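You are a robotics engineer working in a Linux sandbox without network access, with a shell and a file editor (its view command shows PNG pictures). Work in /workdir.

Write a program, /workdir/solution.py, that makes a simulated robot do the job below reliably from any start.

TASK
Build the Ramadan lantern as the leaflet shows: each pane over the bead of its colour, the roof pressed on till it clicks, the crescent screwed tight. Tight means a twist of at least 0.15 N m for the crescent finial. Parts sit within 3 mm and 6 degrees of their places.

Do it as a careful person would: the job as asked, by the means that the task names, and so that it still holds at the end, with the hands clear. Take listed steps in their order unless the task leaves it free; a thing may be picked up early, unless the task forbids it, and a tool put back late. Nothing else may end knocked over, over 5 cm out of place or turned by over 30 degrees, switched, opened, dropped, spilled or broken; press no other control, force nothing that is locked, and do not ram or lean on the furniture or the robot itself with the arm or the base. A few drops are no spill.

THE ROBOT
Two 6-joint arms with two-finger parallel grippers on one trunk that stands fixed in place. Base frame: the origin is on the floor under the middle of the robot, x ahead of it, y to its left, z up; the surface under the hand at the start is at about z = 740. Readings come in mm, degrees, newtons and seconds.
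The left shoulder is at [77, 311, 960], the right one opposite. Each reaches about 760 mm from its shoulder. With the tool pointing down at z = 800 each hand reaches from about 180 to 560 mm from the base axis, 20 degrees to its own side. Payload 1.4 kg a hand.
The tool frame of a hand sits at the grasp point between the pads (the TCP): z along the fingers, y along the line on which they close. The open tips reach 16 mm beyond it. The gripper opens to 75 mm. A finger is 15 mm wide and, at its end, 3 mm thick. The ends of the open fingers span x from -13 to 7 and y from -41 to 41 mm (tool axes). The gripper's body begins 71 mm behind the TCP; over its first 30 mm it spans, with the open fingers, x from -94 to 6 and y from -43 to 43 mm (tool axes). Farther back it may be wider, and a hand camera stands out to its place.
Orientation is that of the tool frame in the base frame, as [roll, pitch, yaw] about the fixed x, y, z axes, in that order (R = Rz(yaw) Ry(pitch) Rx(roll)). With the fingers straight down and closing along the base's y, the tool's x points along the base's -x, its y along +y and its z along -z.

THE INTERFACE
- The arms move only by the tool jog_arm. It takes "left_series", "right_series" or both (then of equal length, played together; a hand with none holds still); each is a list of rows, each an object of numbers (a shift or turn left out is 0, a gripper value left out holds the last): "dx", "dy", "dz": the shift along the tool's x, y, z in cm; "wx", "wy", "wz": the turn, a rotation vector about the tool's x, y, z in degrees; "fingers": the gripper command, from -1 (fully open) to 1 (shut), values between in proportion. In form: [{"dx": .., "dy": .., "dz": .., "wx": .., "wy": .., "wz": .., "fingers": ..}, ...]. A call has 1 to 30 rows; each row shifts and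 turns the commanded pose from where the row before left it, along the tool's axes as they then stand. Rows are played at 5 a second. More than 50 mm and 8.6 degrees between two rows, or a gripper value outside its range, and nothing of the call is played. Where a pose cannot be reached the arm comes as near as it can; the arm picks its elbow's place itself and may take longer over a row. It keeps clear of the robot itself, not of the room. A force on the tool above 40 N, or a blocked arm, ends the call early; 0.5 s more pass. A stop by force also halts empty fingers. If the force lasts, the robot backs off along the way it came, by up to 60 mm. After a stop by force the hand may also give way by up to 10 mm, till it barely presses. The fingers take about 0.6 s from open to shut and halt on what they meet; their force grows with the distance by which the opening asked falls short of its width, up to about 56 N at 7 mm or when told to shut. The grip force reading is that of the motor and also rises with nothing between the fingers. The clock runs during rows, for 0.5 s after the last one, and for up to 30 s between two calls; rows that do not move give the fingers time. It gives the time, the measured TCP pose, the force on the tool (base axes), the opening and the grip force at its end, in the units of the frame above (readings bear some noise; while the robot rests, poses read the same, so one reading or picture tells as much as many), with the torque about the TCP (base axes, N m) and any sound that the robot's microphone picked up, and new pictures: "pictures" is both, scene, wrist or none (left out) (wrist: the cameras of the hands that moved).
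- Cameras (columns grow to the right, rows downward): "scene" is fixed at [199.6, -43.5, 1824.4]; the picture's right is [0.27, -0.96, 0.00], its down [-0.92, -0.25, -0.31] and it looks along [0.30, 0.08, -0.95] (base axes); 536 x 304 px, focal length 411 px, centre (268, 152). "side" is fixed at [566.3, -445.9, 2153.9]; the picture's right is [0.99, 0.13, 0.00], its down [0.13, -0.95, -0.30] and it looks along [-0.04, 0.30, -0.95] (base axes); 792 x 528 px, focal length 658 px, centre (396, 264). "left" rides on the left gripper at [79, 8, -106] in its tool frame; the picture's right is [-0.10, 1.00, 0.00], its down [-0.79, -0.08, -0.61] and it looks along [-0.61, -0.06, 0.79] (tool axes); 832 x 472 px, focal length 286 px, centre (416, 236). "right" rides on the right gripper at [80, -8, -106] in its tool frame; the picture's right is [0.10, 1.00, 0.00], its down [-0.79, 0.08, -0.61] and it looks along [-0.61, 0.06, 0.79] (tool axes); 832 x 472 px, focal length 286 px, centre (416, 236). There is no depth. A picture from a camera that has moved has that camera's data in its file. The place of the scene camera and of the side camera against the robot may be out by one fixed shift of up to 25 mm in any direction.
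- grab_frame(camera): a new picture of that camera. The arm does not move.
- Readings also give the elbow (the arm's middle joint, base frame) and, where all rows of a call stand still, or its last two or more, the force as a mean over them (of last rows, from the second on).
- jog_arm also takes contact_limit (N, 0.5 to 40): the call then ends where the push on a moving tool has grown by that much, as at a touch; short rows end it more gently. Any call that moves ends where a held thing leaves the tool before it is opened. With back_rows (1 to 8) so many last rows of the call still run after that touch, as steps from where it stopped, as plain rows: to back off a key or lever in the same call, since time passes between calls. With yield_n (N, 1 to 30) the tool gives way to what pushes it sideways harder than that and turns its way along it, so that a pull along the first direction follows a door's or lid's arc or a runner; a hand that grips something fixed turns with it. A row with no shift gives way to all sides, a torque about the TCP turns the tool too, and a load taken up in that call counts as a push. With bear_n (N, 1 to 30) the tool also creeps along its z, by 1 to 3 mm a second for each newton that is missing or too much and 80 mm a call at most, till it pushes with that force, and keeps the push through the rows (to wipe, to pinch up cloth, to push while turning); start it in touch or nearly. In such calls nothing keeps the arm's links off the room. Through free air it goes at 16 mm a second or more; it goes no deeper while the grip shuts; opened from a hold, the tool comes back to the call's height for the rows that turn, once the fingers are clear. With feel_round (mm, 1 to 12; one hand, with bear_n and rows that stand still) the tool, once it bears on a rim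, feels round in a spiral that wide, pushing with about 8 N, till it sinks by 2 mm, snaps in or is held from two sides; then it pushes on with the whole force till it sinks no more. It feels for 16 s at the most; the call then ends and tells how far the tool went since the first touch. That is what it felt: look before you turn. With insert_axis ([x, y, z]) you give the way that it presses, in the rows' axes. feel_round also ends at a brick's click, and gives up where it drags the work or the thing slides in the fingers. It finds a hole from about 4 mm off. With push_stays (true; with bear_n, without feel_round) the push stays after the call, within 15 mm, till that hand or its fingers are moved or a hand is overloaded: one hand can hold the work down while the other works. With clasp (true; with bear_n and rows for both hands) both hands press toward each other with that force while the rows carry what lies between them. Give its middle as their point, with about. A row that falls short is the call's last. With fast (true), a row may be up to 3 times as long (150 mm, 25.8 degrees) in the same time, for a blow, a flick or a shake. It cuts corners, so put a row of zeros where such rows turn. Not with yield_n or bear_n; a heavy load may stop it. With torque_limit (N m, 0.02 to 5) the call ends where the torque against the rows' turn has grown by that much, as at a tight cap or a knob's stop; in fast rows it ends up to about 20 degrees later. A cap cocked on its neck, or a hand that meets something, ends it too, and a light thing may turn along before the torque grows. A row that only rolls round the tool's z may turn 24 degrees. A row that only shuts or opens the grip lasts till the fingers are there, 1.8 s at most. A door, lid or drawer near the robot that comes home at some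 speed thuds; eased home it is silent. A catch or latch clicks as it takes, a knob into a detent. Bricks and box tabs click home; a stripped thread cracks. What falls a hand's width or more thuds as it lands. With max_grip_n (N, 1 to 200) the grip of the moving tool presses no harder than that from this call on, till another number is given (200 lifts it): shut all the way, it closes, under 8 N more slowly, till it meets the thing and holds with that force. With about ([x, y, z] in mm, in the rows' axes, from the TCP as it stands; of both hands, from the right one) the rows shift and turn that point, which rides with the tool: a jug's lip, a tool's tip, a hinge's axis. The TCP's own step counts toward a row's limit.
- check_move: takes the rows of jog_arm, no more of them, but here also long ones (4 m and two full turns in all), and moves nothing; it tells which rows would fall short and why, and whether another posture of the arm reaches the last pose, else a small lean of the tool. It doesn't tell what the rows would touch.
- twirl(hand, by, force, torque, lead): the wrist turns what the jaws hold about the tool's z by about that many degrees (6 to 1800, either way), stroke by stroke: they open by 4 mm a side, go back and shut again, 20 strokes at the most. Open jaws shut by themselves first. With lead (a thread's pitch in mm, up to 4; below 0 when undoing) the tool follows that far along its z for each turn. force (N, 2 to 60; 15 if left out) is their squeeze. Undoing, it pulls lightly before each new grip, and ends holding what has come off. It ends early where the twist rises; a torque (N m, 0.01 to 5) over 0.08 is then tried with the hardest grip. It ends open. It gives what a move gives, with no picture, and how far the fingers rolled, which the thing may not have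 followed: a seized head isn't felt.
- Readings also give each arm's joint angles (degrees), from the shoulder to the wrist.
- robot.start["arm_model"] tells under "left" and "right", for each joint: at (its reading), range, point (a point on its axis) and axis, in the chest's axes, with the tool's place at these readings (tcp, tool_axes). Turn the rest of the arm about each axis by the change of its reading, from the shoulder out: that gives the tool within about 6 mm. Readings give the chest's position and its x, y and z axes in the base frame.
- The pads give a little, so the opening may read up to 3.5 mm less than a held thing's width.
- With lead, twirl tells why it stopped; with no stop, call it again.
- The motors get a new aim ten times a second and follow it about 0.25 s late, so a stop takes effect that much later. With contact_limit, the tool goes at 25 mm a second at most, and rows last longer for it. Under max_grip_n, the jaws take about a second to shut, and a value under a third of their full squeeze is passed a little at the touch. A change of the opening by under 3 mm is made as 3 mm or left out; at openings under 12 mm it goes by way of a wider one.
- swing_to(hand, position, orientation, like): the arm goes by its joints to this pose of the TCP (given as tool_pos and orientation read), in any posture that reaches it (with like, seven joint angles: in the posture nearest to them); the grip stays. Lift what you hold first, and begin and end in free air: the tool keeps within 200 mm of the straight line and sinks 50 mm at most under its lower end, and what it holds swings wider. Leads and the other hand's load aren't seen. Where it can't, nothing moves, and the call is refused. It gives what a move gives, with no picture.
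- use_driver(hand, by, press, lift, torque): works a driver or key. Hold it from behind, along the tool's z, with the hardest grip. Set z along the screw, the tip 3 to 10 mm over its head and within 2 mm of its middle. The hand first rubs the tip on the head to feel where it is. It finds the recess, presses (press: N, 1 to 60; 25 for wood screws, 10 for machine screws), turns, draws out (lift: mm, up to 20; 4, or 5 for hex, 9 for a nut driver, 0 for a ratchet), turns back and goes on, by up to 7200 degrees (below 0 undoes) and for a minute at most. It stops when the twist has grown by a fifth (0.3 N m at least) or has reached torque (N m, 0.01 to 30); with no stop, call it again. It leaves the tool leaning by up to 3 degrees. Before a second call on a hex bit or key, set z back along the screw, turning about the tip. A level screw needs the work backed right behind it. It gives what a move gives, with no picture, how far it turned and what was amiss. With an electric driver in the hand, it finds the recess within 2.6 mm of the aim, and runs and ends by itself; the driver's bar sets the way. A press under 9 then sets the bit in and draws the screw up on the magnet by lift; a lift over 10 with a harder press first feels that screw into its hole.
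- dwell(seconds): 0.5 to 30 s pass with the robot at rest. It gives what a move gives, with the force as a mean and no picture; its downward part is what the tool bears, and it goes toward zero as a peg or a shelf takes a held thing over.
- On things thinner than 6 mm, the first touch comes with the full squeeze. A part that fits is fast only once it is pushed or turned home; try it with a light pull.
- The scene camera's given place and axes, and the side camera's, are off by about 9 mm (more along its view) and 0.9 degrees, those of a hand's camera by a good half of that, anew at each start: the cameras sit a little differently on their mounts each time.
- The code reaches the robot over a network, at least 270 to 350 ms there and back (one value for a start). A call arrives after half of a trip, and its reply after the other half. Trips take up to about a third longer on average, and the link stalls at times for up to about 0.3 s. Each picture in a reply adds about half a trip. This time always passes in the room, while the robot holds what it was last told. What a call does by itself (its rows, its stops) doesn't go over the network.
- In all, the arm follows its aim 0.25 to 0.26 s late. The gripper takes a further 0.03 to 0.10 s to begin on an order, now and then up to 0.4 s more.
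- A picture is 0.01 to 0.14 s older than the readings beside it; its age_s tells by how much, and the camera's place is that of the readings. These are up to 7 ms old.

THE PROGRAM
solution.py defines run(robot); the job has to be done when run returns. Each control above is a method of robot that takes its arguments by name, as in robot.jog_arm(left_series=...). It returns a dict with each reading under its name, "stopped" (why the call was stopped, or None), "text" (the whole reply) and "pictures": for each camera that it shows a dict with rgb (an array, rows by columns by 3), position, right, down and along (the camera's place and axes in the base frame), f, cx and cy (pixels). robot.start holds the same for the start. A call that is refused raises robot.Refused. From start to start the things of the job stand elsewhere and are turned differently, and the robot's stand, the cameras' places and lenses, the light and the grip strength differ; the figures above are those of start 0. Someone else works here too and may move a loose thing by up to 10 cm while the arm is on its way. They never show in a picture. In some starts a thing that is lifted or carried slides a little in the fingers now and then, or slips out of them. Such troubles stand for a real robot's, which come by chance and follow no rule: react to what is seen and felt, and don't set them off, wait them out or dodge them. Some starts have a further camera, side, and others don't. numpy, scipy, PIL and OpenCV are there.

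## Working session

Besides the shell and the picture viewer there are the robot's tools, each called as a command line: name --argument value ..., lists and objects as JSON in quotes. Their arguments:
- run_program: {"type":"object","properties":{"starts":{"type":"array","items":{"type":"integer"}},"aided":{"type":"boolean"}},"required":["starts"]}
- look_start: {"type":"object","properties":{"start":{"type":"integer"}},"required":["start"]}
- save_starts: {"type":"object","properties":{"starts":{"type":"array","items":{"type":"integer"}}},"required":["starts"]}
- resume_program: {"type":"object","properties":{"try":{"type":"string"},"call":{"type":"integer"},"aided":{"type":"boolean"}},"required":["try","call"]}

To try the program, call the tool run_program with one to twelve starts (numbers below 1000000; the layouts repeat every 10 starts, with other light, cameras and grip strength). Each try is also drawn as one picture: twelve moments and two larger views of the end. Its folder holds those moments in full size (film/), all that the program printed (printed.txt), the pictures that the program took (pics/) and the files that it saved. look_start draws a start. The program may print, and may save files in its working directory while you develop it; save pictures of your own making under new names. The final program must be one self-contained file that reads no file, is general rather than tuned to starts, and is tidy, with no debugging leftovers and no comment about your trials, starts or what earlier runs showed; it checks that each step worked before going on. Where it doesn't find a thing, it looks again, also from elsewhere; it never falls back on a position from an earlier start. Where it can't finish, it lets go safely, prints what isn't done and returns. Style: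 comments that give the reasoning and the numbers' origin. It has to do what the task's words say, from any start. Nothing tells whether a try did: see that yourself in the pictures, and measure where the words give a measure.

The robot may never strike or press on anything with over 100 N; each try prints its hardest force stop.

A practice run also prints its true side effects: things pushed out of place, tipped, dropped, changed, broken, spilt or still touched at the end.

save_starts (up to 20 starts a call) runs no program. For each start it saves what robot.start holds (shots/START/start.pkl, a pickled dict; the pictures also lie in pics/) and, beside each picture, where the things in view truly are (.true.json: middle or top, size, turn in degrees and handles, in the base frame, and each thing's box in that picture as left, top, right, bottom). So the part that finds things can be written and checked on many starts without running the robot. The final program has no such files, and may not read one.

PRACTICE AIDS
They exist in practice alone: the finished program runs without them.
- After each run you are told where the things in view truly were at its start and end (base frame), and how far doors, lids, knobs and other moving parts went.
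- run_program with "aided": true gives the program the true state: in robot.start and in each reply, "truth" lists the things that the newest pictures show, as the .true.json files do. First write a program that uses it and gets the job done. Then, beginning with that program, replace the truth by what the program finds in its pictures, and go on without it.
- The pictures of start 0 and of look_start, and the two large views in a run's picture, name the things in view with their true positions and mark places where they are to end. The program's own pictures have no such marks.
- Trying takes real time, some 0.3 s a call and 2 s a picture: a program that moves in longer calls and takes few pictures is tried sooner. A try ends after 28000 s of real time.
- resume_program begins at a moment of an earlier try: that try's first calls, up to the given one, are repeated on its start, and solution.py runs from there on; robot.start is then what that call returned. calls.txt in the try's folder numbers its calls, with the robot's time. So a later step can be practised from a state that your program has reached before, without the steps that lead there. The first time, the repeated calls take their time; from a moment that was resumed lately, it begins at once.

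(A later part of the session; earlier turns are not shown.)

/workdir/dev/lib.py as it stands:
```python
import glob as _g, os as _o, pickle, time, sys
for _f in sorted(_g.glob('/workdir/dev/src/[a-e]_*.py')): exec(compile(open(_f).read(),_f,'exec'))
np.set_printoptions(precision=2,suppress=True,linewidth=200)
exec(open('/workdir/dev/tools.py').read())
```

```bash
cd /workdir/dev && sed -n 1,330p src/e_job.py
```

```text
# ---------------------------------------------------------------- the parts

ROUND = tuple(range(0, 360, 15))


def stances(shape, height, yaws=(0,), tilts=(0,), rolls=(0,)):
    """Poses of a shape with its middle over the origin, so high above the table."""
    return [shift(0, 0, TABLE + height) @ rz(yaw) @ ry(tilt) @ rz(roll) @ shift(*-shape.middle)
            for yaw in yaws for tilt in tilts for roll in rolls]


@dataclass(eq=False)
class Part:
    shape: Shape
    side: int               # 1 or -1: whether it is looked for on the left or on the right first
    rests: list             # (shape as it shows, stances, doubt): first as it is laid out, then as it may fall
    grip: float             # the TCP's height on it
    width: float            # what the fingers read on it
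    opening: float
    force: float
    pitch: float            # of the tool against its axis, as suits it best; 180 is straight down
    entry: float            # its foot's height in the lantern where it first has to fit
    bite: float = 9         # how far below that it is surely in
    lift: float = 45        # straight up, till it is clear of what stands about it
    fence: float = 0        # the height in the lantern that the fingertips must stay above
    turns: tuple = ROUND    # about its axis, that leave it the same
    sides: tuple = ROUND    # from which it can be gripped


# The boards are 12 thick. Loose parts lie on them, beside them or across an edge, so they are sought at half that.
LOOSE = (8, 8, 8, 20, 20, 25)
CANDLE_PART = Part(CANDLE, 1, [(HELD_UP_CANDLE, stances(CANDLE, 55), (8, 8, 8, 4, 4, 1)),
                               (CANDLE, stances(CANDLE, 16, ROUND, (90,)), (8, 8, 8, 10, 10, 1))],
                   grip=76, width=19.5, opening=44, force=15, pitch=160, entry=46, lift=60)
# A pane is taken by the upper corners of its rim, which stand over the posts till it is three quarters in.
PANE_PARTS = {colour: Part(pane, 1, [(RACKED_PANES[colour], stances(pane, 63, range(0, 180, 12)), (8, 8, 8, 4, 4, 8)),
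                                     (pane, stances(pane, 8, ROUND[:12], (90,), (90,)), LOOSE)],
                           grip=100, width=51, opening=68, force=20, pitch=155, entry=POST_TOP, lift=108,
                           fence=POST_TOP + 3, turns=(0, 180), sides=(90, 270)) for colour, pane in PANES.items()}
ROOF_PART = Part(ROOF, -1, [(ROOF, stances(ROOF, 65, range(0, 60, 8)), (15, 15, 15, 8, 8, 8)),
                            (ROOF, stances(ROOF, 32, ROUND, (118,), (0, 30)), LOOSE)],
                 grip=58, width=46.5, opening=70, force=200, pitch=165, entry=POST_TOP, bite=5, turns=ROUND[::4])
DOME_PART = Part(DOME, -1, [(DOME, stances(DOME, 29) + stances(DOME, 29, ROUND[::3], (21,)), (8, 8, 8, 12, 12, 1)),
                            (DOME, stances(DOME, 31, ROUND[::2], (70, 110, 150)), (8, 8, 8, 20, 20, 1))],
                 grip=19, width=55.5, opening=75, force=25, pitch=150, entry=ROOF_SEAT + STUD_TIP)
FINIAL_PART = Part(FINIAL, -1, [(FINIAL, stances(FINIAL, 15, range(0, 360, 20), (90, 112), (0, 55, 90, 125)), LOOSE),
                                (FINIAL, stances(FINIAL, 33, ROUND[:12:2]), LOOSE)],
                   grip=9, width=23.6, opening=46, force=40, pitch=110, entry=ROOF_SEAT + STUD_TIP, bite=5)


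# ---------------------------------------------------------------- the job

CLUTTER = TABLE + 130  # nothing that is laid out stands higher than the frame's posts
# From where the table is searched, for the left arm; the right arm's places mirror them.
STATIONS = ((490, 330), (500, 490), (500, 150), (320, 220), (340, 470), (580, 330), (420, 0))
SECOND_AIMS = ((0, 0), (0, 0), (1.6, 0), (-1.6, 0), (0, 1.4), (0, -1.4), (3, 0), (-3, 0))


def outlook(target, distance, azimuth, elevation):
    """The tool pose whose camera sees a point from so far, in the part of its picture that the fingers leave free."""
    return shift(*target) @ rz(azimuth) @ ry(90 + elevation) @ shift(0, 0, -distance) @ ry(17) @ shift(-80, 0, 106)


def level(T):
    return shift(*T[:2, 3], TABLE) @ rz(heading(T[:, 0]))


def higher(T, rise):
    return shift(0, 0, rise) @ T


class Job:
    def __init__(self, robot):
        self.left, self.right = Arm(robot, 'left'), Arm(robot, 'right')
        self.arm = self.right            # the one at work; the other is parked
        self.lantern = copy.copy(FRAME)  # grows as parts are put on
        self.top = POST_TOP
        self.frame = None                # where the lantern stands
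        self.stand = 0                   # counts its moves
        self.beads = np.zeros((3, 3))    # how often each pair of faces showed each colour
        self.last_place = None           # where the part in work was last known to be
        self.lay = None                  # how it lay when it was taken

    # -- getting about

    def raised(self, T, height):
        """T with hand and load above a height, drawn back and tipped as far as the arm needs to reach that."""
        arm, points = self.arm, self.arm.points()
        if apply(T, points)[:, 2].min() > height:
            return T
        outward = unit([*(T[:2, 3] - arm.base[:2]), 0])
        ways = [shift(*-outward * back) @ about(T[:3, 3], turn(*np.cross(outward, UP) * tip)) @ T
                for back in (0, 40, 80, 130) for tip in (0, 10, -15, 20, -30, 30, 45)]
        ways = [higher(way, height - apply(way, points)[:, 2].min()) for way in ways]
        return max(ways, key=lambda way: min(arm.room(way), 5))

    def travel(self, target, **options):
        """Goes up, across and down to a pose."""
        height = CLUTTER
        if self.frame is not None:
            line = np.linspace(self.arm.tool[:2, 3], target[:2, 3], 20)
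            if np.linalg.norm(line - self.frame[:2, 3], axis=1).min() < 220:  # the hand reaches 130 about its TCP
                height = max(height, TABLE + self.top)
        self.arm.go(self.raised(self.arm.tool, height + 18), self.raised(target, height + 18), target, **options)

    def park(self):
        self.travel(shift(260, 1.2 * self.arm.base[1], 1030) @ ry(160))

    def use(self, arm):
        if arm is not self.arm:
            self.park()
            self.arm = arm

    def gap(self, T, points):
        """How near points of the tool at T come to the lantern."""
        return np.inf if self.frame is None else self.lantern.gaps(apply(inverse(self.frame) @ T, points)).min()

    def look_at(self, point, distance, azimuth=0.0, elevation=55):
        """Takes a picture of a point, as nearly from the side asked as reach and the things about allow."""
        arm, points = self.arm, self.arm.points()
        changes = sorted(itertools.product((0, 30, 60, 100, 150), (0, -12, 12, -24, 24, 35), (0, 0.3, 0.6, 1)),
                         key=lambda change: change[0] / 60 + abs(change[1]) / 12 + change[2] * (abs(azimuth) + 1) / 20)
        for farther, steeper, less in changes:
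            T = outlook(point, distance + farther, heading(point - arm.base) + azimuth * (1 - less), elevation + steeper)
            if arm.room(T) > 6 and apply(T, points)[:, 2].min() > CLUTTER + 10 and self.gap(T, points) > 30:
                self.travel(T, width=None if arm.part else 6, pictures='wrist')
                return arm.view()
        return None

    # -- the frame

    def find_lantern(self, view, guess, radius, others=()):
        """The lantern in a picture: at the guess, or else wherever it has been moved within the radius."""
        fit = view.refit(self.lantern, guess, (8, 8, 8, 2, 2, 3), others, good=0.72, tries=4)
        if fit.score < 0.72:
            poses = view.search(self.lantern, stances(FRAME, POST_TOP / 2, range(0, 60, 6)), guess[:2, 3], radius)
            fits = [view.fit(self.lantern, T, 6, (20, 20, 20, 5, 5, 6), others) for T in poses]
            found = best_fit(f for f in fits if f.count > 150 and angle(f.pose[:3, 2], UP) < 10)
            if found.score > max(0.64, fit.score + 0.05):
                # Its edges look the same every 60 degrees; beads and panes tell the faces apart.
                turns = [found.pose @ rz(a) for a in range(0, 360, 60)]
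                pose = max(turns, key=lambda T: view.colours(self.lantern, T, others).sum() - angle(T[:3, 0], guess[:3, 0]) / 90)
                fit = view.fit(self.lantern, pose, 1.5, others=others)
        log('lantern', fit.score, fit.count, '' if fit.pose is None else show(fit.pose))
        if fit.score < 0.55:
            return NO_FIT
        if self.frame is not None and norm(fit.pose[:2, 3] - self.frame[:2, 3]) > 40:
            self.moved()
        if fit.count > 100:
            self.frame = level(fit.pose)
        return fit

    def moved(self):
        self.stand += 1
        self.beads[:] = 0

    def seek_lantern(self):
        """Looks for the lantern from well above, first where it last stood, then all over the table's middle."""
        places = [] if self.frame is None else [self.frame[:2, 3]]
        for place in places + [(490, -50), (380, -50), (480, -200), (480, 120), (330, -150), (580, -50)]:
            point = np.array([*place, TABLE + 60])
            view = self.look_at(point, 380, 0, 50)
            guess = shift(*place, TABLE) if self.frame is None else self.frame
            if view and self.find_lantern(view, guess, 200).score > 0.64:
                return
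        raise Failed('the lantern frame was not found')

    def sight(self, azimuth, elevation, distance):
        """One more view of the frame, to learn the arm's errors and the beads' colours."""
        arm, view = self.arm, self.look_at(apply(self.frame, FRAME.middle), distance, azimuth, elevation)
        fit = self.find_lantern(view, self.frame, 120) if view else NO_FIT
        if fit.score < 0.6:
            return self.seek_lantern()
        for face, colour in itertools.product(range(6), range(3)):
            self.beads[face % 3, colour] += view.share(bead(GLASS[colour]), fit.pose @ rz(60 * face), [(FRAME, fit.pose)])
        seen = inverse(view.camera) @ fit.pose
        arm.calibrate(seen, fit.info, self.stand)
        self.frame = level(arm.tool @ arm.mount @ seen)
        log('errors', arm.errors, show(arm.tool @ arm.mount @ seen))

    def draw_frame_near(self):
        """Pulls the frame by a post to where both arms reach its top with room to spare.

        It goes mainly toward the robot, as the boards lie on both sides of it.
        """
        arm = self.arm
        goal = np.array([290, np.clip(0, self.frame[1, 3] - 40, self.frame[1, 3] + 100), TABLE])
        pull = goal - self.frame[:3, 3]

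        def merit(grasp):
            T = self.frame @ grasp
            return min(arm.room(T), arm.room(higher(T, 45)), arm.room(shift(*pull) @ T), 15) \
                - 0.1 * angle(pull, T[:3, 3] - apply(self.frame, 112 * UP)) - 0.1 * angle(T[:3, 2], -UP)

        grasp = max((rz(60 * k) @ shift(59, 0, 112) @ rz(180) @ ry(pitch) for k in range(6) for pitch in range(120, 161, 5)),
                    key=merit)
        stand = self.stand
        self.travel(higher(self.frame @ grasp, 45), width=50, pictures='wrist')
        fit = self.find_lantern(arm.view(), self.frame, 120)
        if fit.pose is None or stand != self.stand:
            raise Failed('the frame has been moved')
        arm.go(higher(fit.pose @ grasp, 35), fit.pose @ grasp, pace=0.4)
        arm.hold(width=0, max_grip_n=200)
        try:
            if not 14 < arm.width < 26:
                raise Failed('the post was missed')
            held, end = inverse(arm.tool) @ self.frame, shift(*pull) @ arm.tool
            # With its near side lifted it trails behind the post; pulled flat it would swing and tip.
            arm.go(higher(arm.tool, 14), higher(end, 14), pace=0.34)
            arm.go(end, pace=0.2)
            self.frame = level(arm.tool @ held)
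        finally:
            self.moved()
            arm.let_go(50)
            arm.go(higher(arm.tool, 45))

    def set_up_frame(self):
        """Finds the frame, brings it in reach and returns the first of the two opposite faces for each colour."""
        self.seek_lantern()
        for view in ((0, 50, 300), (-45, 45, 280), (40, 60, 280)):
            self.sight(*view)
        for _ in range(5):
            if 255 < self.frame[0, 3] < 330 and abs(self.frame[1, 3]) < 75:
                break
            with self.retrying('bringing the frame near'):
                self.draw_frame_near()
            self.sight(0, 55, 280)
        for view in ((-60, 45, 280), (50, 65, 260), (10, 35, 300)):
            self.sight(*view)
        self.use(self.left)
        for count, view in enumerate(((0, 50, 330), (60, 45, 280), (-50, 65, 260), (20, 70, 230)) * 2):
            self.sight(*view)
            totals = sorted((self.beads[order, range(3)].sum(), order) for order in itertools.permutations(range(3)))
            if count >= 3 and totals[-1][0] > totals[-2][0] + 1.5:
                log('beads', self.beads.round(1).tolist())
                return dict(zip(GLASS, totals[-1][1]))
        raise Failed('the beads could not be told apart')

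    # -- finding a part

    def spot(self, part, place, radius, fallen, known=None):
        """The part's best fit in the newest picture, near a place; known is a pose that it was seen in before."""
        view, fits = self.arm.view(), []
        view.blockers.append((self.lantern, self.frame))
        for shape, poses, doubt in part.rests[:1 + fallen]:
            starts = view.search(shape, poses, place, radius, 12)
            if known is not None and min(angle(T[:3, 2], known[:3, 2]) for T in poses) < 40:
                starts += [known, *view.search(shape, [shift(*-np.array(place)) @ known], place, radius, 1)]
            for fit in (view.fit(shape, T, 6, doubt) for T in starts):
                middle = apply(fit.pose, shape.middle) if fit.count >= 45 else None
                if middle is not None and TABLE - 25 < middle[2] < TABLE + 100 and norm((middle - self.frame[:3, 3])[:2]) > 70:
                    fits.append(fit._replace(score=fit.score * min(1, view.share(shape, fit.pose) / 0.45) * min(1, fit.count / 70)
                                             - (known is not None) * max(0, norm(middle[:2] - place) - 25) / 100))
        fit = best_fit(fits)
        log('spot', part.shape.name, fit.score, fit.count, '' if fit.pose is None else show(fit.pose))
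        return fit

    def hunt(self, part):
        """Searches the table till a nearer look confirms the part. The arm that found it is then the one at work."""
        hint = self.last_place
        side = part.side if hint is None else hint[1]
        for turn_round, arm in enumerate((self.left, self.right)[::1 if side > 0 else -1] * 2):
            self.use(arm)
            fallen = hint is not None or turn_round > 1
            for place in [hint] * (hint is not None and turn_round == 0) + [(x, y * arm.left) for x, y in STATIONS]:
                view = self.look_at(np.array([*place, TABLE + 30]), 330)
                fit = self.spot(part, place, 240, fallen) if view else NO_FIT
                if fit.score > 0.5:
                    middle = apply(fit.pose, part.shape.middle)
                    if self.look_at(middle, 220, 0, 60):
                        fit = self.spot(part, middle[:2], 0, fallen, fit.pose)
                    if fit.score > 0.65:
                        return fit.pose
        raise Lost('it was not found')

    # -- choosing a grasp

    def release_height(self, part, seat, held):
        """How far above its seat the part is let go."""
        return max(0, part.fence - apply(seat @ inverse(held), fingers(part.width))[:, 2].min())

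    def best_turn(self, part, seat, held):
        """Of the turns in which the part fits its seat, the one that the arm manages best, and how well."""
        def merit(turned):
            T = self.frame @ turned @ inverse(held)
            low, high = higher(T, rise), higher(T, part.entry + 25 - seat[2, 3])
            ease = min(self.arm.ease(low), self.arm.ease(high))
            return ease if ease < 0 else min(ease, 2 * self.gap(low, np.r_[BULK, fingers(part.opening)[8:]]) - 6)

        rise = self.release_height(part, seat, held)
        return max(((merit(seat @ rz(a)), seat @ rz(a)) for a in part.turns), key=lambda entry: entry[0])

    def plan(self, part, pose, seat, placings, like=None):
        """The grasp, in the part's axes, that suits both where it lies and its seat, and its merit.

        Below zero it serves for taking only. placings keeps what was worked out for the seat.
        """
        arm, options = self.arm, []
        floor = apply(pose, part.shape.marks[:, 0])[:, 2].min()
        first = heading(pose[2]) if part.turns is ROUND else 0  # a round part can be gripped dead level
        for side, pitch in itertools.product(part.sides, range(80, 216, 5)):
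            grasp = shift(0, 0, part.grip) @ rz(first + side) @ ry(pitch)
            T = pose @ grasp
            if T[2, 2] > -0.6:
                continue
            # The tips reach 16 beyond the TCP, so on a low part the hand stays back.
            back = max(0, (floor + 1.5 - apply(T, fingers(part.opening))[:, 2].min()) / -T[2, 2])
            low = T @ shift(0, 0, -back)
            if back > 15.9 or apply(low, BULK)[:, 2].min() < max(floor + 20, T[2, 3] + 10) or arm.room(low) < 2:
                continue
            cost = 0.15 * abs(pitch - part.pitch) + 0.4 * back
            if like is not None:
                cost += 0.1 * min(30, norm(amounts(inverse(like) @ T)[3:]))
            lift = part.lift if pose[2, 2] > 0.9 else 45
            options.append((min(arm.ease(low), arm.ease(higher(low, lift))), cost, (side % part.turns[1], pitch), grasp, back))
        best = (-np.inf, None)
        for taking, cost, key, grasp, back in sorted(options, key=lambda option: option[1] - option[0]):
            if taking > 0 and 50 + taking - cost > best[0]:
                if key not in placings:
                    placings[key] = self.best_turn(part, seat, inverse(grasp))[0]
                merit = 50 + min(taking, placings[key]) - cost if placings[key] > 2 else taking - cost - 20
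                best = max(best, (merit, grasp @ shift(0, 0, -back)), key=lambda entry: entry[0])
        return best

    # -- taking a part and laying it down

    def take(self, part, pose, seat):
        """Comes over the part, looks again from there, and lifts it."""
```

```bash
cd /workdir/dev && sed -n 331,640p src/e_job.py
```

```text
        arm, placings, target, gap = self.arm, {}, None, None
        for _ in range(6):
            merit, grasp = self.plan(part, pose, seat, placings, target)
            if grasp is None:
                raise Failed('it lies out of reach')
            target = pose @ grasp
            off = amounts(inverse(arm.tool) @ higher(target, arm.tool[2, 3] - target[2, 3]))
            log('plan', merit, angle(grasp[:3, 2], UP), off)
            if gap == 22 and norm(off[:3]) < 6 and norm(off[3:]) < 6:
                break
            if gap and norm(off[:3]) < 20 and norm(off[3:]) < 15:
                gap = 22
                arm.go(higher(target, max(gap, arm.tool[2, 3] - target[2, 3] - 8)), higher(target, gap), pace=0.5, pictures='wrist')
            else:
                gap = 45
                self.travel(higher(target, gap), width=part.opening, pictures='wrist')
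            self.last_place = apply(pose, part.shape.middle)[:2]
            fit = self.spot(part, self.last_place, 0, True, pose)
            if fit.score < 0.55:
                raise Failed('it is no longer where it was')
            pose = fit.pose
        arm.go(higher(target, 15), pace=0.3)
        arm.settle(ZERO, target[:3, 3] + 14 * UP, 1.5)
        short = arm.sink(ZERO, target[:3, 3])
        held = inverse(arm.tool) @ pose
        arm.hold(width=0, max_grip_n=part.force)
        log('grip', short, arm.width)
        if abs(arm.width - part.width) > 4:
            arm.let_go(part.opening)
            raise Failed('the fingers missed it')
        arm.part, arm.held, self.lay = part, held, pose
        arm.go(higher(arm.tool, 25), pace=0.25)
        arm.go(higher(target, part.lift if pose[2, 2] > 0.9 else 45), pace=0.6, pictures='wrist')

    def see_held(self, view):
        """Measures the part in the fingers, where it may have slid down or swung about the line of the grip."""
        arm = self.arm
        starts = [higher(arm.tool @ ry(swung) @ arm.held, -slid) for slid in (0, 8) for swung in (0, -7, 7, -16, 16, -28, 28)]
        fits = [view.fit(arm.part.shape, T, 5, (4, 4, 4, 5, 5, 5)) for T in starts]
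        fit = best_fit([fits[0]._replace(score=fits[0].score + 0.05), *(f for f in fits if f.count > 0.7 * fits[0].count)])
        log('held', fit.score, fit.count, '' if fit.pose is None else amounts(inverse(arm.tool @ arm.held) @ fit.pose))
        if fit.score > 0.5:
            arm.held = inverse(arm.tool) @ fit.pose

    def lay_aside(self, seat):
        """Lays the part on a free spot as it lay before, but turned so that it can be taken to suit its seat."""
        arm, part, placings = self.arm, self.arm.part, {}
        around = np.array([320, 230 * arm.left, TABLE])
        view = self.look_at(around, 330, 0, 65) or arm.view()
        self.see_held(view)
        view.blockers += [(self.lantern, self.frame), (part.shape, arm.tool @ arm.held)]
        lay = shift(*-apply(self.lay, part.shape.middle)[:2]) @ self.lay
        lay = higher(lay, TABLE - apply(lay, part.shape.marks[:, 0])[:, 2].min())
        spots = sorted((around + (x, y, 0) for x in range(-40, 121, 40) for y in range(-80, 161, 40)),
                       key=lambda spot: view.clutter(spot, 55) + norm(spot - around) / 2000)
        options = []
        for spot, yaw in itertools.product(spots[:3], ROUND[::2]):
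            pose = shift(*spot[:2]) @ rz(yaw) @ lay
            T = pose @ inverse(arm.held)
            if min(arm.room(T), arm.room(higher(T, 45))) > 4:
                options.append((self.plan(part, pose, seat, placings)[0] - 100 * view.clutter(spot, 55), pose))
        if not options:
            raise Lost('there is no place to lay it down')
        pose = max(options, key=lambda option: option[0])[1]
        log('aside', max(option[0] for option in options), show(pose))
        target = pose @ inverse(arm.held)
        self.travel(higher(target, 40))
        arm.go(higher(target, 16), pace=0.3)
        arm.sink(ZERO, target[:3, 3] - 20 * UP)
        self.last_place = apply(pose, part.shape.middle)[:2]
        arm.let_go(part.opening)
        arm.go(higher(arm.tool, 45), pace=0.5)

    # -- putting a part in its place

    def enter(self, part, seat):
        """Looks and corrects till the part has gone in. Returns the seat's pose as this posture sees it."""
        arm, frame, misses = self.arm, self.frame, 0
        over = part.entry - seat[2, 3]
        self.travel(higher(frame @ seat, over + 25) @ inverse(arm.held), pictures='wrist')
        for _ in range(20):
            view = arm.view()
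            self.see_held(view)
            stand = self.stand
            frame = self.find_lantern(view, frame, 120, [(part.shape, arm.tool @ arm.held)]).pose
            if frame is None or stand != self.stand:
                raise Failed('the lantern has been moved')
            place, foot = frame @ seat, arm.held[:3, 3]
            error = amounts(inverse(place) @ arm.tool @ arm.held)
            gap = error[2] - over
            log('enter', gap, error)
            if gap < -part.bite / 2 and norm(error[:2]) < 3.5:
                return place
            # After a miss the aim is varied, mostly along the camera's view, where one picture tells least.
            along = rz(heading(place[:3, 3] - view.camera[:3, 3]))
            aim = shift(*apply(along, [*SECOND_AIMS[misses % len(SECOND_AIMS)], 0])) @ place @ shift(0, 0, over)
            crooked = norm(error[3:5] if part.turns is ROUND else error[3:]) > 2
            if gap < 1.5 and (misses or gap < 0):
                arm.go(higher(arm.tool, 6 - gap), aim @ shift(0, 0, 6) @ inverse(arm.held), pace=0.3, pictures='wrist')
            elif crooked or gap > 12 or norm(error[:2]) > 6:
                arm.go(aim @ shift(0, 0, 6) @ inverse(arm.held), pace=0.36, pictures='wrist')
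            else:
                arm.settle(foot, apply(aim, 4 * UP))
                short = arm.sink(foot, apply(aim, -part.bite * UP))
                log('sunk', short, (inverse(aim) @ arm.tool @ arm.held)[:3, 3])
                misses += 1
        raise Failed('it would not go in')

    def put(self, part, seat):
        arm = self.arm
        place = self.enter(part, seat)
        end = place @ shift(0, 0, self.release_height(part, seat, arm.held))
        if (arm.tool @ arm.held)[2, 3] - end[2, 3] > 10:
            arm.go(end @ shift(0, 0, 5) @ inverse(arm.held), pace=0.25)
        short = arm.sink(arm.held[:3, 3], end[:3, 3])
        log('down', short, amounts(inverse(end) @ arm.tool @ arm.held))
        if short > 6:
            arm.go(higher(end, part.entry - seat[2, 3] + 10) @ inverse(arm.held), pace=0.3)
            raise Failed('it stuck on its way down')
        if part is ROOF_PART:
            self.press_home()
        arm.let_go(part.opening)
        # A hand that came from the side leaves that way; the others go straight up.
        back = arm.tool @ shift(0, 0, -45)
        arm.go(back if arm.tool[2, 2] > -0.6 and arm.room(back) > 0 else higher(arm.tool, 30), pace=0.4)

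    def press_home(self):
        """Presses the roof on, ever harder, till it is heard to click; the robot stops itself at 40 N."""
        arm = self.arm
        foot = arm.held[:3, 3]
        for force in range(6, 40, 4):
            clicked = self.clicked()
            arm.press(foot, -force * UP)
            log('press', force, apply(arm.tool, foot), arm.reply[arm.side + '_ft_force'], arm.heard)
            if clicked:
                break
        arm.press(foot, ZERO)
        if not self.clicked():
            arm.go(higher(arm.tool, 20), pace=0.3)
            raise Failed('it did not click')

    def clicked(self):
        return any(sound in self.arm.heard for sound in ('snap', 'click'))

    def inspect(self, part, seat):
        """Looks at the part's seat from the side. Returns the part's pose in the lantern, or None if it is not there."""
        middle = apply(self.frame @ seat, part.shape.middle)
        facing = wrap(heading((self.frame @ seat)[:, 1]) - heading(middle - self.arm.base), 180)
        azimuth = 0.6 * facing if part.fence else 0
        for more, distance in ((0, 220), (30, 260), (-30, 260)):
            view = self.look_at(middle, distance, azimuth + more, 55 if seat[2, 3] < ROOF_SEAT else 30)
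            frame = self.find_lantern(view, self.frame, 120, [(part.shape, self.frame @ seat)]).pose if view else None
            if frame is None:
                self.seek_lantern()
                continue
            view.blockers.append((self.lantern, frame))
            yaws = range(0, 180, 20) if part is FINIAL_PART else (0,)
            fit = best_fit(view.fit(part.shape, frame @ higher(seat, rise) @ rz(yaw), 3, (1, 1, 4, 1, 1, 2 + 2 * len(yaws)))
                           for rise in (0, -6, 6, 14, 24) for yaw in yaws)
            log('inspect', fit.score, fit.count, '' if fit.pose is None else (round(view.share(part.shape, fit.pose), 2),
                amounts(inverse(frame @ seat) @ fit.pose)))
            if fit.score > 0.5 and view.share(part.shape, fit.pose) > 0.3:
                return inverse(frame) @ fit.pose
        return None

    @contextlib.contextmanager
    def retrying(self, what):
        """Catches a failed try and backs the hand off, ready for the next one."""
        try:
            yield
        except Failed as trouble:
            print(f'{what}: {trouble}; trying again')
            arm = self.arm
            if arm.part:
                arm.check_load()
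                if not arm.part:
                    self.last_place = arm.tool[:2, 3]
            if arm.room(higher(arm.tool, 30)) > 0:
                arm.go(higher(arm.tool, 30), pace=0.4)

    def mount(self, part, seat):
        """Fetches a part and puts it in its seat, trying again till a picture shows it there."""
        self.last_place = None
        for _ in range(8):
            with self.retrying(part.shape.name):
                if not self.arm.part:
                    self.take(part, self.hunt(part), seat)
                arm = self.arm
                self.see_held(arm.view())
                merit, turned = self.best_turn(part, seat, arm.held)
                log('turn', merit)
                if merit < 1:
                    self.lay_aside(seat)
                    continue
                arm.heard = ''
                self.put(part, turned)
                self.last_place = self.frame[:2, 3]
                found = self.inspect(part, turned)
                if found is None:
                    raise Failed('it is not in its place')
                self.lantern = self.lantern.joined(part.shape, turned, edges=part in (ROOF_PART, DOME_PART))
                self.top = max(self.top, seat[2, 3] + 2 * part.shape.middle[2])
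                return found
        raise Lost('it could not be put in its place')

    # -- the crescent

    def screw(self, finial):
        """Turns the crescent down its thread by half turns, then tightens it. finial is its pose in the lantern."""
        arm = self.arm
        ahead = heading(self.frame[:3, 3] - arm.base)

        def grip(azimuth, rise=0.0):
            # Leaning by 13 degrees keeps the wrist in reach all the way round.
            return shift(*centre + rise * UP) @ rz(azimuth) @ ry(167)

        def sweep(start, end, rise=0.0):
            return [grip(azimuth, rise) for azimuth in np.linspace(start, end, 7)[1:]]

        # The fingers take the nut on both sides of the crescent's plate.
        azimuth = ahead + wrap(heading((self.frame @ finial)[:, 0]) - ahead, 180)
        centre = apply(self.frame, NUT_GRIP * UP)
        self.travel(grip(azimuth, 68), width=50, pictures='wrist')
        frame = self.frame
        for rise in (30, 0):
            frame = self.find_lantern(arm.view(), frame, 120).pose
            if frame is None or norm(apply(frame, NUT_GRIP * UP) - centre) > 25:
                raise Failed('the lantern has been moved')
            centre = apply(frame, NUT_GRIP * UP)
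            arm.go(grip(azimuth, arm.tool[2, 3] - centre[2]), grip(azimuth, rise), pace=0.36, pictures='wrist')
        for _ in range(24):
            if azimuth < ahead - 75:
                arm.hold(width=50)
                arm.go(*sweep(azimuth, azimuth + 180))
                azimuth += 180
            arm.settle(ZERO, centre, 1.2)
            arm.hold(width=0, max_grip_n=40)
            if abs(arm.width - FINIAL_PART.width) > 4:
                raise Failed('the fingers missed the nut')
            snug = arm.go(*sweep(azimuth, ahead - 90, -3), torque_limit=0.15)
            log('stroke', snug, arm.width, arm.reply[arm.side + '_wrist_torque'], arm.reply[arm.side + '_ft_force'], arm.tool[:3, 3] - centre)
            if snug and self.tighten(centre):
                return
            azimuth = ahead + wrap(heading(arm.tool[:, 1]) - 90 - ahead)
        raise Failed('it did not get tight')

    def tighten(self, centre):
        """Turns on in small steps till the twist reads twice what is asked, as friction is in the reading too.

        The twist grows by 0.017 N m a degree, and the whole lantern turns along from 0.45 N m on.
        """
        arm, twists = self.arm, [0.0]
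        for _ in range(20):
            aim = about(centre, rz(-2)) @ arm.aim
            if abs(arm.joints_of(aim)[0][5]) > JOINT_SPANS[5]:
                break
            arm.play(arm.bridge(arm.joints_of(aim)[0], 3), max_grip_n=200)
            twists.append(arm.reply[arm.side + '_wrist_torque'][2])
            if min(twists[-2:]) > 0.3:
                break
        log('twists', twists)
        arm.press(ZERO, ZERO)
        return sorted(twists)[-2:][0] > 0.24

    def screw_tight(self, finial):
        for _ in range(4):
            with self.retrying('screwing the crescent'):
                try:
                    self.screw(finial)
                finally:
                    self.arm.let_go(50)
                    self.arm.go(higher(self.arm.tool, 50), pace=0.5)
                return
        raise Lost('it could not be screwed tight')

    # -- the leaflet

    def build(self, todo):
        """Works through the leaflet, striking each step off the list as it is done."""
        for arm in (self.right, self.left):
            arm.find_camera()
        self.use(self.left)
        self.use(self.right)
        faces = self.set_up_frame()
        for colour, face in faces.items():
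            for half in (0, 180):
                self.lantern = self.lantern.joined(bead(colour), rz(60 * face + half), edges=False)
        steps = [(CANDLE_PART, shift(0, 0, FLOOR)),
                 *((PANE_PARTS[colour], rz(60 * faces[colour] + half) @ shift(0, PANE_APOTHEM, FLOOR))
                   for colour in GLASS for half in (0, 180)),
                 (ROOF_PART, shift(0, 0, ROOF_SEAT)), (DOME_PART, shift(0, 0, DOME_SEAT)),
                 (FINIAL_PART, shift(0, 0, FINIAL_START))]
        for part, seat in steps:
            found = self.mount(part, seat)
            todo.pop(0)
        self.screw_tight(found)
        todo.pop(0)
        self.park()


def run(robot):
    job = Job(robot)
    todo = ['candle', *(f'{colour} pane' for colour in GLASS for _ in range(2)), 'roof', 'dome', 'crescent', 'screwing']
    try:
        job.build(todo)
        print('The lantern is built.')
    except (Failed, Lost, robot.Refused) as trouble:
        print(f'Stopped: {trouble}. Not done: {", ".join(todo)}.')
```

```bash
cd /workdir/dev && cat tools.py x_full.py build.sh ov.py; ls ../runs | tail -20; cat ../runs/024_start110/out.txt | cut -c1-220 | head -150
```

```text
def overlay(view,things,box=None,sc=3,solid=True):
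    E=[view.edges(s,T,solid=solid)[1:3] for s,T in things]; U=np.concatenate([e[0] for e in E])
    if box is None: box=(*np.maximum(U.min(0)-15,0).astype(int),*(U.max(0)+15).astype(int)) if len(U) else (0,0,832,472)
    img=cv2.resize((255*(view.rgb[box[1]:box[3],box[0]:box[2]]/255.)**.7).astype(np.uint8),None,fx=sc,fy=sc,interpolation=cv2.INTER_CUBIC)
    for (u,n),col in zip(E,[(0,255,255),(255,0,255),(255,255,255),(0,255,0)]*9):
        for a,b in zip(u,n):
            q=(a-box[:2]+.5)*sc-.5; t=np.array([b[1],-b[0]])*1.5
            cv2.line(img,tuple(((q-t)*16).astype(int)),tuple(((q+t)*16).astype(int)),col,1,cv2.LINE_AA,4)
    return img
def sheet(ims,nc,out):
    w=max(i.shape[1] for i in ims); h=max(i.shape[0] for i in ims); W=np.zeros((h*((len(ims)+nc-1)//nc),w*nc,3),np.uint8)
    for k,i in enumerate(ims): W[(k//nc)*h:(k//nc)*h+i.shape[0],(k%nc)*w:(k%nc)*w+i.shape[1]]=i
    cv2.imwrite(out,W[...,::-1])
class FakeRobot:
    def __init__(s,rep): s.start=rep
def arm_of(rep,side=None):
    if isinstance(rep,str): rep=pickle.load(open(rep,'rb'))
    return Arm(FakeRobot(rep),side or list(rep['pictures'])[0])
def truth(rep,name): return [t for t in rep.get('truth',[]) if name in t['name']]
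def tpose(t): return shift(*t['centre'])@rz(t['yaw'])@rx(t['tilt'])@shift(0,0,-t['size'][2]/2)
def show(T): return '[%.1f %.1f %.1f | yaw %.1f tilt %.1f]'%(*T[:3,3],heading(T[:,0]),angle(T[:3,2],UP))
# ---- run-time logging
KNOWN=set(); NCALL=[0]
def log(*a):
    print('#%d'%NCALL[0],*[round(x,2) if isinstance(x,float) else x for x in a],flush=True)
def note(kind,**k):
    with open('log.pkl','ab') as f: pickle.dump(dict(kind=kind,call=NCALL[0],**k),f)
class Logged:
    def __init__(s,robot): s.r=robot; s.start=robot.start; s.Refused=robot.Refused; s.truth={}; s.keep(robot.start)
    def keep(s,rep):
        if rep.get('truth'): s.truth=rep['truth']
    def __getattr__(s,name):
        def call(**k):
            rep=getattr(s.r,name)(**k); NCALL[0]+=1; s.keep(rep)
            note('call',name=name,args=k,rep={a:b for a,b in rep.items() if a!='pictures'})
            if rep.get('stopped'): log('STOP',rep['stopped'])
            extra=[l for l in rep['text'].split('\n') if not l.startswith(('time','left_','right_','chest','truth')) and l.strip() and 'picture' not in l and 'joints allow' not in l and l!='taken']
            if extra and not rep.get('stopped'): log('TEXT',' / '.join(extra)[:300])
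            return rep
        return call
def instrument():
    fit0=View.fit; play0=Arm.play; view0=Arm.view
    def view(s):
        v=view0(s); v.tag=(NCALL[0],s.side,s.width,s.tool); cv2.imwrite('v%03d_%s.png'%v.tag[:2],v.rgb[...,::-1],[16,1]); return v
    def fit(s,shape,guess,*a,**k):
        f=fit0(s,shape,guess,*a,**k)
        key=(shape.name,len(shape.marks),len(shape.solids),float(shape.limbs.sum()))
        if key not in KNOWN: KNOWN.add(key); note('shape',key=key,data=shape.__dict__)
        if f.pose is not None: note('fit',shape=key,name=shape.name,tag=getattr(s,'tag',None),camera=s.camera,f=s.f,guess=guess,pose=f.pose,score=f.score,count=f.count,info=f.info,caller=sys._getframe(1).f_code.co_name)
        return f
    def play(s,commands,*a,**k):
        r=play0(s,commands,*a,**k); note('play',side=s.side,command=s.command,q=s.q,lag=s.lag,errors=s.errors); return r
    View.fit=fit; Arm.play=play; Arm.view=view
def save_state(job,name,**more):
    st=dict(call=NCALL[0],job={k:v for k,v in job.__dict__.items() if k not in('left','right','lantern','robot','arm')},side=job.arm.side,lantern=job.lantern.__dict__,more=more,
            arms={a.side:{k:v for k,v in a.__dict__.items() if k not in('robot','reply','part')} for a in (job.left,job.right)})
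    pickle.dump(st,open('state_%s.pkl'%name,'wb')); log('STATE',name)
def load_state(job,path):
    st=pickle.load(open(path,'rb')); job.__dict__.update(st['job']); job.lantern=copy.copy(FRAME); job.lantern.__dict__=st['lantern']; NCALL[0]=st['call']; job.arm=getattr(job,st['side'])
    for a in (job.left,job.right): a.__dict__.update(st['arms'][a.side])
    return st['more']
def records(run):
    out=[]
    with open('/workdir/runs/%s/log.pkl'%run,'rb') as f:
        while True:
            try: out.append(pickle.load(f))
            except EOFError: return out

def tfit(job,arm,R,name,shape,pick=None,T=None):
    """look at a thing known from the truth and fit it"""
    if T is None:
        ts=[t for t in R.start['truth']+list(R.truth) if name in t['name'] and 'board' not in t['name']]
        t=pick(ts) if pick else ts[-1]; T=tpose(t)
    c=apply(T,shape.middle)
    P=[outlook(c,d,heading(c-arm.base),e) for d in (250,300,350) for e in (55,45)]
    job.travel(arm,[p for p in P if arm.room(p)>10 and p[2,3]>920][0],job.safe,width=10,pictures='wrist')
    v=arm.view(); C=v.search(shape,[shift(0,0,T[2,3])@shift(*-T[:3,3])@T],T[:2,3],0,keep=1)
    f=v.fit(shape,C[0],5); log(name,f.score,f.count,show(f.pose),show(T)); return f.pose
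def first(run,name): 
    import json
    return tpose([t for t in json.load(open('/workdir/shots/%d/pics/000_scene.true.json'%(run%10)))['things'] if name in t['name'] and 'board' not in t['name']][0])

def view_of(run,r):
    """the View of a logged fit"""
    n,side,width,tool=r['tag']; rgb=cv2.imread('/workdir/runs/%s/v%03d_%s.png'%(run,n,side))[...,::-1].copy()
    v=View(dict(rgb=rgb,f=r['f'],cx=416,cy=236),r['camera']); v.blockers.append((hand_shape(width),tool)); v.tag=r['tag']; return v
_run=run
def run(robot):
    instrument(); R=Logged(robot); m0=Job.mount; s0=Job.screw_tight; n=[0]
    def mount(job,part,seat):
        save_state(job,'%d'%n[0]); n[0]+=1; t=time.time(); log('=====',part.shape.name); r=m0(job,part,seat); log('took',time.time()-t,job.arm.reply['time']); return r
    def screw(job,f):
        save_state(job,'screw',found=f); return s0(job,f)
    Job.mount=mount; Job.screw_tight=screw
    so=sys.stdout; sys.stdout=open('out.txt','w')
    try: _run(R)
    finally:
        sys.stdout.close(); sys.stdout=so
        print(''.join([l[:200] for l in open('out.txt') if not l.startswith('#') or 'STOP' in l or 'reach' in l][-12:]))
#!/bin/bash
# build.sh [script] : library + dev tools + script -> solution.py ; no argument: the clean program
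cd /workdir/dev
if [ -z "$1" ]; then cat src/[a-e]_*.py > ../solution.py
else (cat src/[a-e]_*.py; echo; echo "import pickle,time,os,sys; np.set_printoptions(precision=2,suppress=True,linewidth=200)"; cat tools.py "$@") > ../solution.py; fi
python -m py_compile ../solution.py && wc -l ../solution.py
# ov.py run scale ncol call[,call..] [name filter]: overlays of the last fit of each (call, shape)
from lib import *
run,sc,nc=sys.argv[1],float(sys.argv[2]),int(sys.argv[3]); calls=[int(c) for c in sys.argv[4].split(',')]; flt=sys.argv[5] if len(sys.argv)>5 else ''
R=records(run); ims=[]
def shape_of(r):
    if r.get('shape'): s=copy.copy(FRAME); s.__dict__=shapes[r['shape']]; return s
    return {s.name:s for s in (FRAME,ROOF,DOME,FINIAL,CANDLE,*PANES.values())}[r['name']]
shapes={r['key']:r['data'] for r in R if r['kind']=='shape'}
for c in calls:
    F=[r for r in R if r['kind']=='fit' and r['call']==c and r['name']!='hand' and flt in r['name']]; best={}
    for r in F:
        if r['name'] not in best or r['score']>=best[r['name']]['score']-.02: best[r['name']]=r
    if not best: continue
    for r in best.values(): print(c,r['name'],r['caller'],round(r['score'],2),r['count'],show(r['pose']))
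    im=overlay(view_of(run,F[-1]),[(shape_of(r),r['pose']) for r in best.values()],sc=sc); cv2.putText(im,str(c),(3,14),0,.5,(255,255,255)); ims.append(im)
sheet(ims,nc,'../pics/m.png')
017_start104
018_start104
019_start104
020_start104
021_start110
021_start111
021_start112
021_start113
021_start114
021_start115
021_start116
021_start117
021_start118
021_start119
022_start103
022_start104
023_start103
023_start104
024_start110
024_start114
#3 lantern 0.74 598 [554.6 29.1 736.4 | yaw 4.6 tilt 1.0]
#4 lantern 0.72 640 [551.1 30.5 739.0 | yaw 4.7 tilt 0.8]
#4 errors [ 0.   -0.11 -0.03  0.11 -0.71 -0.31 -0.02 -0.   -0.01] [554.0 25.6 740.0 | yaw 4.7 tilt 0.0]
#5 lantern 0.73 462 [554.1 26.6 741.9 | yaw 4.7 tilt 0.6]
#5 errors [ 0.   -0.15 -0.14  0.1  -0.35 -1.59  0.5   0.15 -0.03] [552.8 27.0 740.6 | yaw 5.9 tilt 0.2]
#6 lantern 0.71 437 [554.7 26.3 740.9 | yaw 5.9 tilt 0.4]
#6 errors [-0.   -0.57  0.67 -0.29 -0.36 -1.33  0.34  0.35 -0.15] [552.3 25.5 740.2 | yaw 5.7 tilt 0.3]
#7 lantern 0.75 410 [550.1 27.9 740.6 | yaw 6.1 tilt 0.4]
#14 lantern 0.71 626 [317.6 -58.3 738.5 | yaw 3.9 tilt 0.4]
#14 errors [-0.   -0.67  0.59 -0.26 -0.51 -1.17  0.83  0.36 -0.11] [318.9 -58.1 740.0 | yaw 3.7 tilt 0.2]
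#15 lantern 0.77 580 [319.3 -57.0 741.0 | yaw 3.9 tilt 1.2]
#15 errors [-0.   -0.56  0.63 -0.39 -0.61 -1.17  0.55  0.08 -0.87] [318.8 -59.8 740.5 | yaw 3.9 tilt 0.8]
#16 lantern 0.73 644 [318.1 -61.4 738.1 | yaw 3.7 tilt 0.2]
#16 errors [ 0.   -0.59  0.46 -0.19 -0.47 -1.39  0.57  0.58 -0.7 ] [317.6 -60.7 738.7 | yaw 3.9 tilt 0.2]
#17 lantern 0.72 528 [320.9 -56.8 739.6 | yaw 3.8 tilt 0.4]
#17 errors [-0.   -0.3   0.09  0.15 -0.43 -1.7   0.35  0.46  0.07] [320.3 -57.3 739.5 | yaw 4.0 tilt 0.3]
#19 lantern 0.79 474 [318.8 -81.7 750.7 | yaw 1.8 tilt 3.0]
#19 errors [-0.    0.28  0.36  2.2  -0.39 -0.16 -0.01  0.05 -0.15] [302.9 -65.0 739.9 | yaw 1.7 tilt 0.0]
#20 lantern 0.82 444 [301.4 -60.0 740.3 | yaw 2.1 tilt 1.3]
#20 errors [-0.    0.68  0.05  2.39  0.63 -2.52  0.77  0.02  0.6 ] [308.3 -62.0 740.4 | yaw 4.3 tilt 0.2]
#21 lantern 0.85 561 [309.1 -62.6 737.7 | yaw 4.4 tilt 0.7]
#21 errors [-0.    0.24  0.48  2.44  0.81 -2.93  0.68  0.08  0.08] [307.6 -58.6 739.0 | yaw 4.9 tilt 0.4]
#22 lantern 0.8 513 [308.3 -58.9 739.9 | yaw 4.8 tilt 0.2]
#22 errors [-0.    0.21  0.49  2.46  0.77 -2.99  0.73  0.11  0.14] [308.0 -58.9 739.9 | yaw 4.9 tilt 0.1]
#22 beads [[2.5, 0.0, 0.0], [0.0, 4.0, 0.0], [0.0, 2.0, 3.5]]
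#22 STATE 0
#22 ===== candle
#23 spot candle 0.99 76 [443.2 321.9 754.9 | yaw 0.0 tilt 0.8]
#24 spot candle 0.97 76 [443.5 319.1 755.2 | yaw -0.0 tilt 0.6]
#24 plan 68.94 160.0 [-7.41 -2.55  1.78 -1.01 -6.42 -1.53]
#25 spot candle 0.98 76 [443.7 318.8 753.8 | yaw -0.0 tilt 0.8]
#25 plan 68.46 160.0 [ 0.86 -0.   -0.31  1.51 -0.12  4.53]
#26 spot candle 0.97 76 [442.7 319.7 752.2 | yaw 0.0 tilt 0.8]
#26 plan 68.45 160.0 [-0.22  0.57  0.09 -1.42  0.75 -4.47]
#34 grip -0.01 19.2
#36 held 0.91 64 [ 0.26  0.3   2.36 -0.16  0.44 -0.01]
#36 turn 16.98
#37 held 0.66 75 [ 2.07 -0.27 -3.28 -2.43  0.32  0.01]
#37 lantern 0.86 386 [305.5 -59.9 739.6 | yaw 4.9 tilt 0.1]
#37 enter 24.11 [ 3.52  0.73 46.11 -2.22  0.05 -0.09]
#38 held 0.61 75 [ 0.01  0.38 -3.96  0.45  4.   -0.05]
#38 lantern 0.83 391 [305.5 -60.4 740.4 | yaw 4.8 tilt 0.1]
#38 enter -0.23 [-1.29  0.18 21.77  0.11  4.13  0.1 ]
#39 held 0.59 67 [-1.27  0.51 -1.44  1.03  3.08  0.01]
#39 lantern 0.83 371 [307.2 -59.3 740.6 | yaw 5.2 tilt 0.1]
#39 enter 1.8 [-2.57 -1.49 23.8   1.03  3.55 -0.3 ]
#40 held 0.61 68 [-0.69 -0.43  0.95 -0.54 -0.83 -0.01]
#40 lantern 0.85 373 [307.2 -59.6 740.6 | yaw 5.1 tilt 0.1]
#40 enter 3.79 [-3.01  0.43 25.79 -0.43 -0.19  0.19]
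#49 sunk 3.34 [ 1.78 -0.55 -5.67]
#50 held 0.66 73 [ 1.35  0.17 -1.44 -0.09  1.94  0.07]
#50 lantern 0.81 367 [306.3 -59.8 740.0 | yaw 5.1 tilt 0.1]
#50 enter -6.47 [ 3.22  0.62 15.53 -1.39  3.04 -0.06]
#57 down 1.71 [ 2.8   0.92  1.7  -0.19 -0.74  0.6 ]
#60 lantern 0.78 509 [309.2 -58.6 739.5 | yaw 5.0 tilt 0.3]
#60 inspect 0.97 62 (np.float64(0.8), array([-0.36, -0.23,  3.36,  0.14, -0.62, -0.  ]))
#60 took 138.43 147.3
#60 STATE 1
#60 ===== red pane
#61 spot red pane 0.94 100 [517.0 332.5 741.0 | yaw 100.9 tilt 1.6]
#62 spot red pane 0.95 100 [514.5 328.9 741.7 | yaw 98.0 tilt 1.0]
#62 plan 68.08 155.0 [ -7.45  -2.65   1.7   -1.93 -11.5   -3.49]
#63 spot red pane 0.96 100 [515.3 328.7 743.5 | yaw 99.1 tilt 1.0]
#63 plan 67.97 155.0 [-2.28  0.02  1.01 -0.47 -0.34 -1.02]
#64 spot red pane 0.93 100 [515.4 328.7 743.9 | yaw 98.4 tilt 0.7]
#64 plan 68.0 155.0 [-0.72 -0.19  0.32  0.52 -0.5   0.58]
#73 grip 0.41 51.2
#75 held 0.9 124 [-0.09  1.18  1.32  0.03 -0.26  0.98]
#75 turn 18.06
#76 held 0.81 124 [-0.01  0.23 -0.18  0.23  0.14 -0.61]
#76 lantern 0.81 383 [305.5 -60.3 739.3 | yaw 4.8 tilt 0.2]
#76 enter 25.79 [  2.95   1.37 129.79   0.55   0.28  -0.38]
#77 held 0.83 124 [-0.02 -0.09 -0.03 -0.09  0.01  0.15]
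#77 lantern 0.83 375 [306.2 -59.8 740.8 | yaw 4.9 tilt 0.2]
#77 enter 4.38 [ -0.56   1.07 108.38  -0.24   0.2    0.19]
#84 sunk -0.12 [-0.1  -1.48 -9.11]
#85 held 0.87 124 [ 0.11 -0.98  0.07 -0.59 -0.1  -0.44]
#85 lantern 0.84 379 [305.3 -59.9 739.6 | yaw 4.9 tilt 0.3]
#85 enter -7.88 [ 0.68 -2.36 96.12 -0.    0.75 -0.2 ]
#91 down 1.04 [ 1.43 -2.95  1.05 -0.88 -0.39  0.15]
#94 lantern 0.81 497 [309.0 -58.3 739.6 | yaw 5.2 tilt 0.2]
#94 inspect 0.76 40 (np.float64(0.8), array([-0.  , -1.13,  1.23, -0.98, -0.02, -0.69]))
#94 took 114.15 211.1
#94 STATE 2
#94 ===== red pane
#95 spot red pane 0.88 100 [581.8 422.4 740.6 | yaw 101.0 tilt 0.5]
#96 spot red pane 0.96 100 [578.2 418.5 740.5 | yaw 99.7 tilt 0.7]
#96 plan 67.66 150.0 [-40.87  -3.88  19.7    1.34  -3.82   3.48]
#97 spot red pane 0.91 100 [577.2 413.9 742.7 | yaw 98.7 tilt 0.5]
#97 plan 67.56 150.0 [ 1.   -3.5  -0.6   0.66 -0.19  0.68]
#98 spot red pane 0.92 100 [577.6 413.5 743.4 | yaw 98.9 tilt 0.5]
#98 plan 67.58 150.0 [ 1.49 -0.05 -0.85 -0.16 -0.45 -0.16]
#108 grip 0.54 51.3
#110 held 0.93 124 [ 0.09  3.19  0.4   1.37 -0.58  0.17]
#110 turn 18.38
#111 held 0.84 124 [-0.49 -0.06 -2.65 -0.04  0.38  0.23]
#111 lantern 0.92 81 [304.5 -58.6 739.4 | yaw 5.0 tilt 1.0]
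#111 enter 21.87 [  3.09   1.87 125.87  -0.88   0.37   0.48]
#112 held 0.88 124 [-0.04 -0.15 -0.16  0.03 -0.01 -0.04]
#112 lantern 0.9 94 [303.9 -58.0 739.8 | yaw 4.9 tilt 1.4]
#112 enter 2.43 [  0.54   1.18 106.43  -0.04  -0.04  -0.04]
#122 sunk -0.26 [ 0.99 -0.79 -9.23]
#123 held 0.9 124 [-0.15 -1.37  0.09 -0.79  0.12 -0.08]
#123 lantern 0.93 114 [305.4 -59.7 738.7 | yaw 4.8 tilt 0.4]
#123 enter -9.41 [-0.5  -3.41 94.59  1.44  0.13 -0.14]
#127 down -0.11 [-0.82 -4.53 -0.12 -0.37  0.27  0.  ]
#130 lantern 0.82 409 [308.2 -57.9 739.2 | yaw 5.1 tilt 0.2]
#130 inspect 0.99 25 (np.float64(0.93), array([-0.  , -0.32, -1.93,  0.56,  0.01,  0.22]))
#130 took 137.27 278.8
#130 STATE 3
#130 ===== green pane
#131 spot green pane 0.91 100 [505.3 410.1 740.9 | yaw 99.5 tilt 1.3]
#132 spot green pane 0.57 100 [503.2 406.8 741.1 | yaw 99.0 tilt 0.7]
#133 spot green pane 0.98 100 [590.2 270.8 746.1 | yaw 104.1 tilt 2.7]
#134 spot green pane 0.98 100 [600.8 262.3 741.9 | yaw 98.9 tilt 0.2]
#134 plan -2.31 145.0 [-35.32  -5.53  16.62  -6.31  -9.84 -10.66]
#135 spot green pane 0.91 100 [599.2 263.6 743.6 | yaw 99.4 tilt 0.6]
#135 plan -2.42 145.0 [ 0.99  1.23 -0.68 -0.7  -0.09 -0.41]
#136 spot green pane 0.91 100 [599.1 263.7 744.2 | yaw 99.1 tilt 0.6]
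#136 plan -2.36 145.0 [-0.1   0.88  0.08 -0.18  0.14  0.26]
#143 grip -0.98 51.3
#145 held 0.85 124 [ 0.33 -0.47 -1.77  1.02 -0.82 -0.17]
#145 turn -37.28
#146 held 0.81 124 [-0.1  -0.81 -0.44 -1.03  0.17  0.1 ]
#146 aside 65.64 [319.5 350.3 740.2 | yaw 129.1 tilt 0.6]
#159 spot green pane 0.92 75 [493.6 406.3 750.4 | yaw 82.3 tilt 2.7]
#160 spot green pane 0.55 100 [504.0 406.8 740.8 | yaw 98.7 tilt 0.6]
#161 spot green pane 0.95 100 [507.2 408.5 741.1 | yaw 99.9 tilt 1.3]
#162 spot green pane 0.55 100 [503.7 406.7 741.6 | yaw 99.2 tilt 0.7]
#163 spot green pane 0.84 100 [501.2 406.1 749.6 | yaw 107.5 tilt 0.4]
#164 spot green pane 0.35 100 [503.6 403.6 745.2 | yaw 107.4 tilt 0.6]
#165 spot green pane 0.94 72 [500.9 405.3 747.1 | yaw 96.5 tilt 1.9]
#166 spot green pane 0.57 100 [503.9 405.5 740.8 | yaw 98.5 tilt 0.8]
#167 spot green pane 0.97 100 [509.1 408.7 746.0 | yaw 95.1 tilt 2.1]
#168 spot green pane 0.0 100 [503.1 406.6 751.5 | yaw 97.4 tilt 0.9]
#169 spot green pane 0.94 100 [518.5 259.7 745.6 | yaw 104.2 tilt 2.8]
#170 spot green pane 0.13 100 [524.3 252.1 739.4 | yaw 99.5 tilt 3.0]
#171 spot green pane 0.28 88 [608.8 328.1 748.4 | yaw 23.9 tilt 1.3]
#172 spot green pane 0.27 77 [562.7 253.0 751.6 | yaw 38.5 tilt 0.5]
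#174 spot green pane 0.0 0 
#175 spot green pane 0.0 0 
#176 spot green pane 0.0 0 
#177 spot green pane 0.0 0 
#178 spot green pane 0.0 0 
#179 spot green pane 0.0 0 
#180 spot green pane 0.0 0 
#182 spot green pane 0.92 100 [500.4 404.8 743.6 | yaw 95.6 tilt 3.4]
#183 spot green pane 0.55 100 [502.9 406.6 741.1 | yaw 99.0 tilt 1.1]
#184 spot green pane 0.83 100 [500.6 406.8 750.7 | yaw 108.0 tilt 0.8]
#185 spot green pane 0.35 100 [503.7 403.2 745.8 | yaw 107.6 tilt 0.5]
```

```bash
cd /workdir/dev && python ov.py 024_start110 3 3 131,132,168 green; ls ../runs/024_start110 | grep -v '^v' ; cat ../runs/024_start110/printed.txt | tail -20
```

```text
131 green pane <genexpr> 0.91 100 [505.3 410.1 740.9 | yaw 99.5 tilt 1.3]
132 green pane <genexpr> 0.96 100 [503.2 406.8 741.1 | yaw 99.0 tilt 0.7]
168 green pane <genexpr> 0.75 100 [503.1 406.6 751.5 | yaw 97.4 tilt 0.9]
calls.txt
film
film.png
log.pkl
out.txt
pics
printed.txt
solution.py
state_0.pkl
state_1.pkl
state_2.pkl
state_3.pkl
Stopped: it was not found. Not done: green pane, green pane, blue pane, blue pane, roof, dome, crescent, screwing.
```

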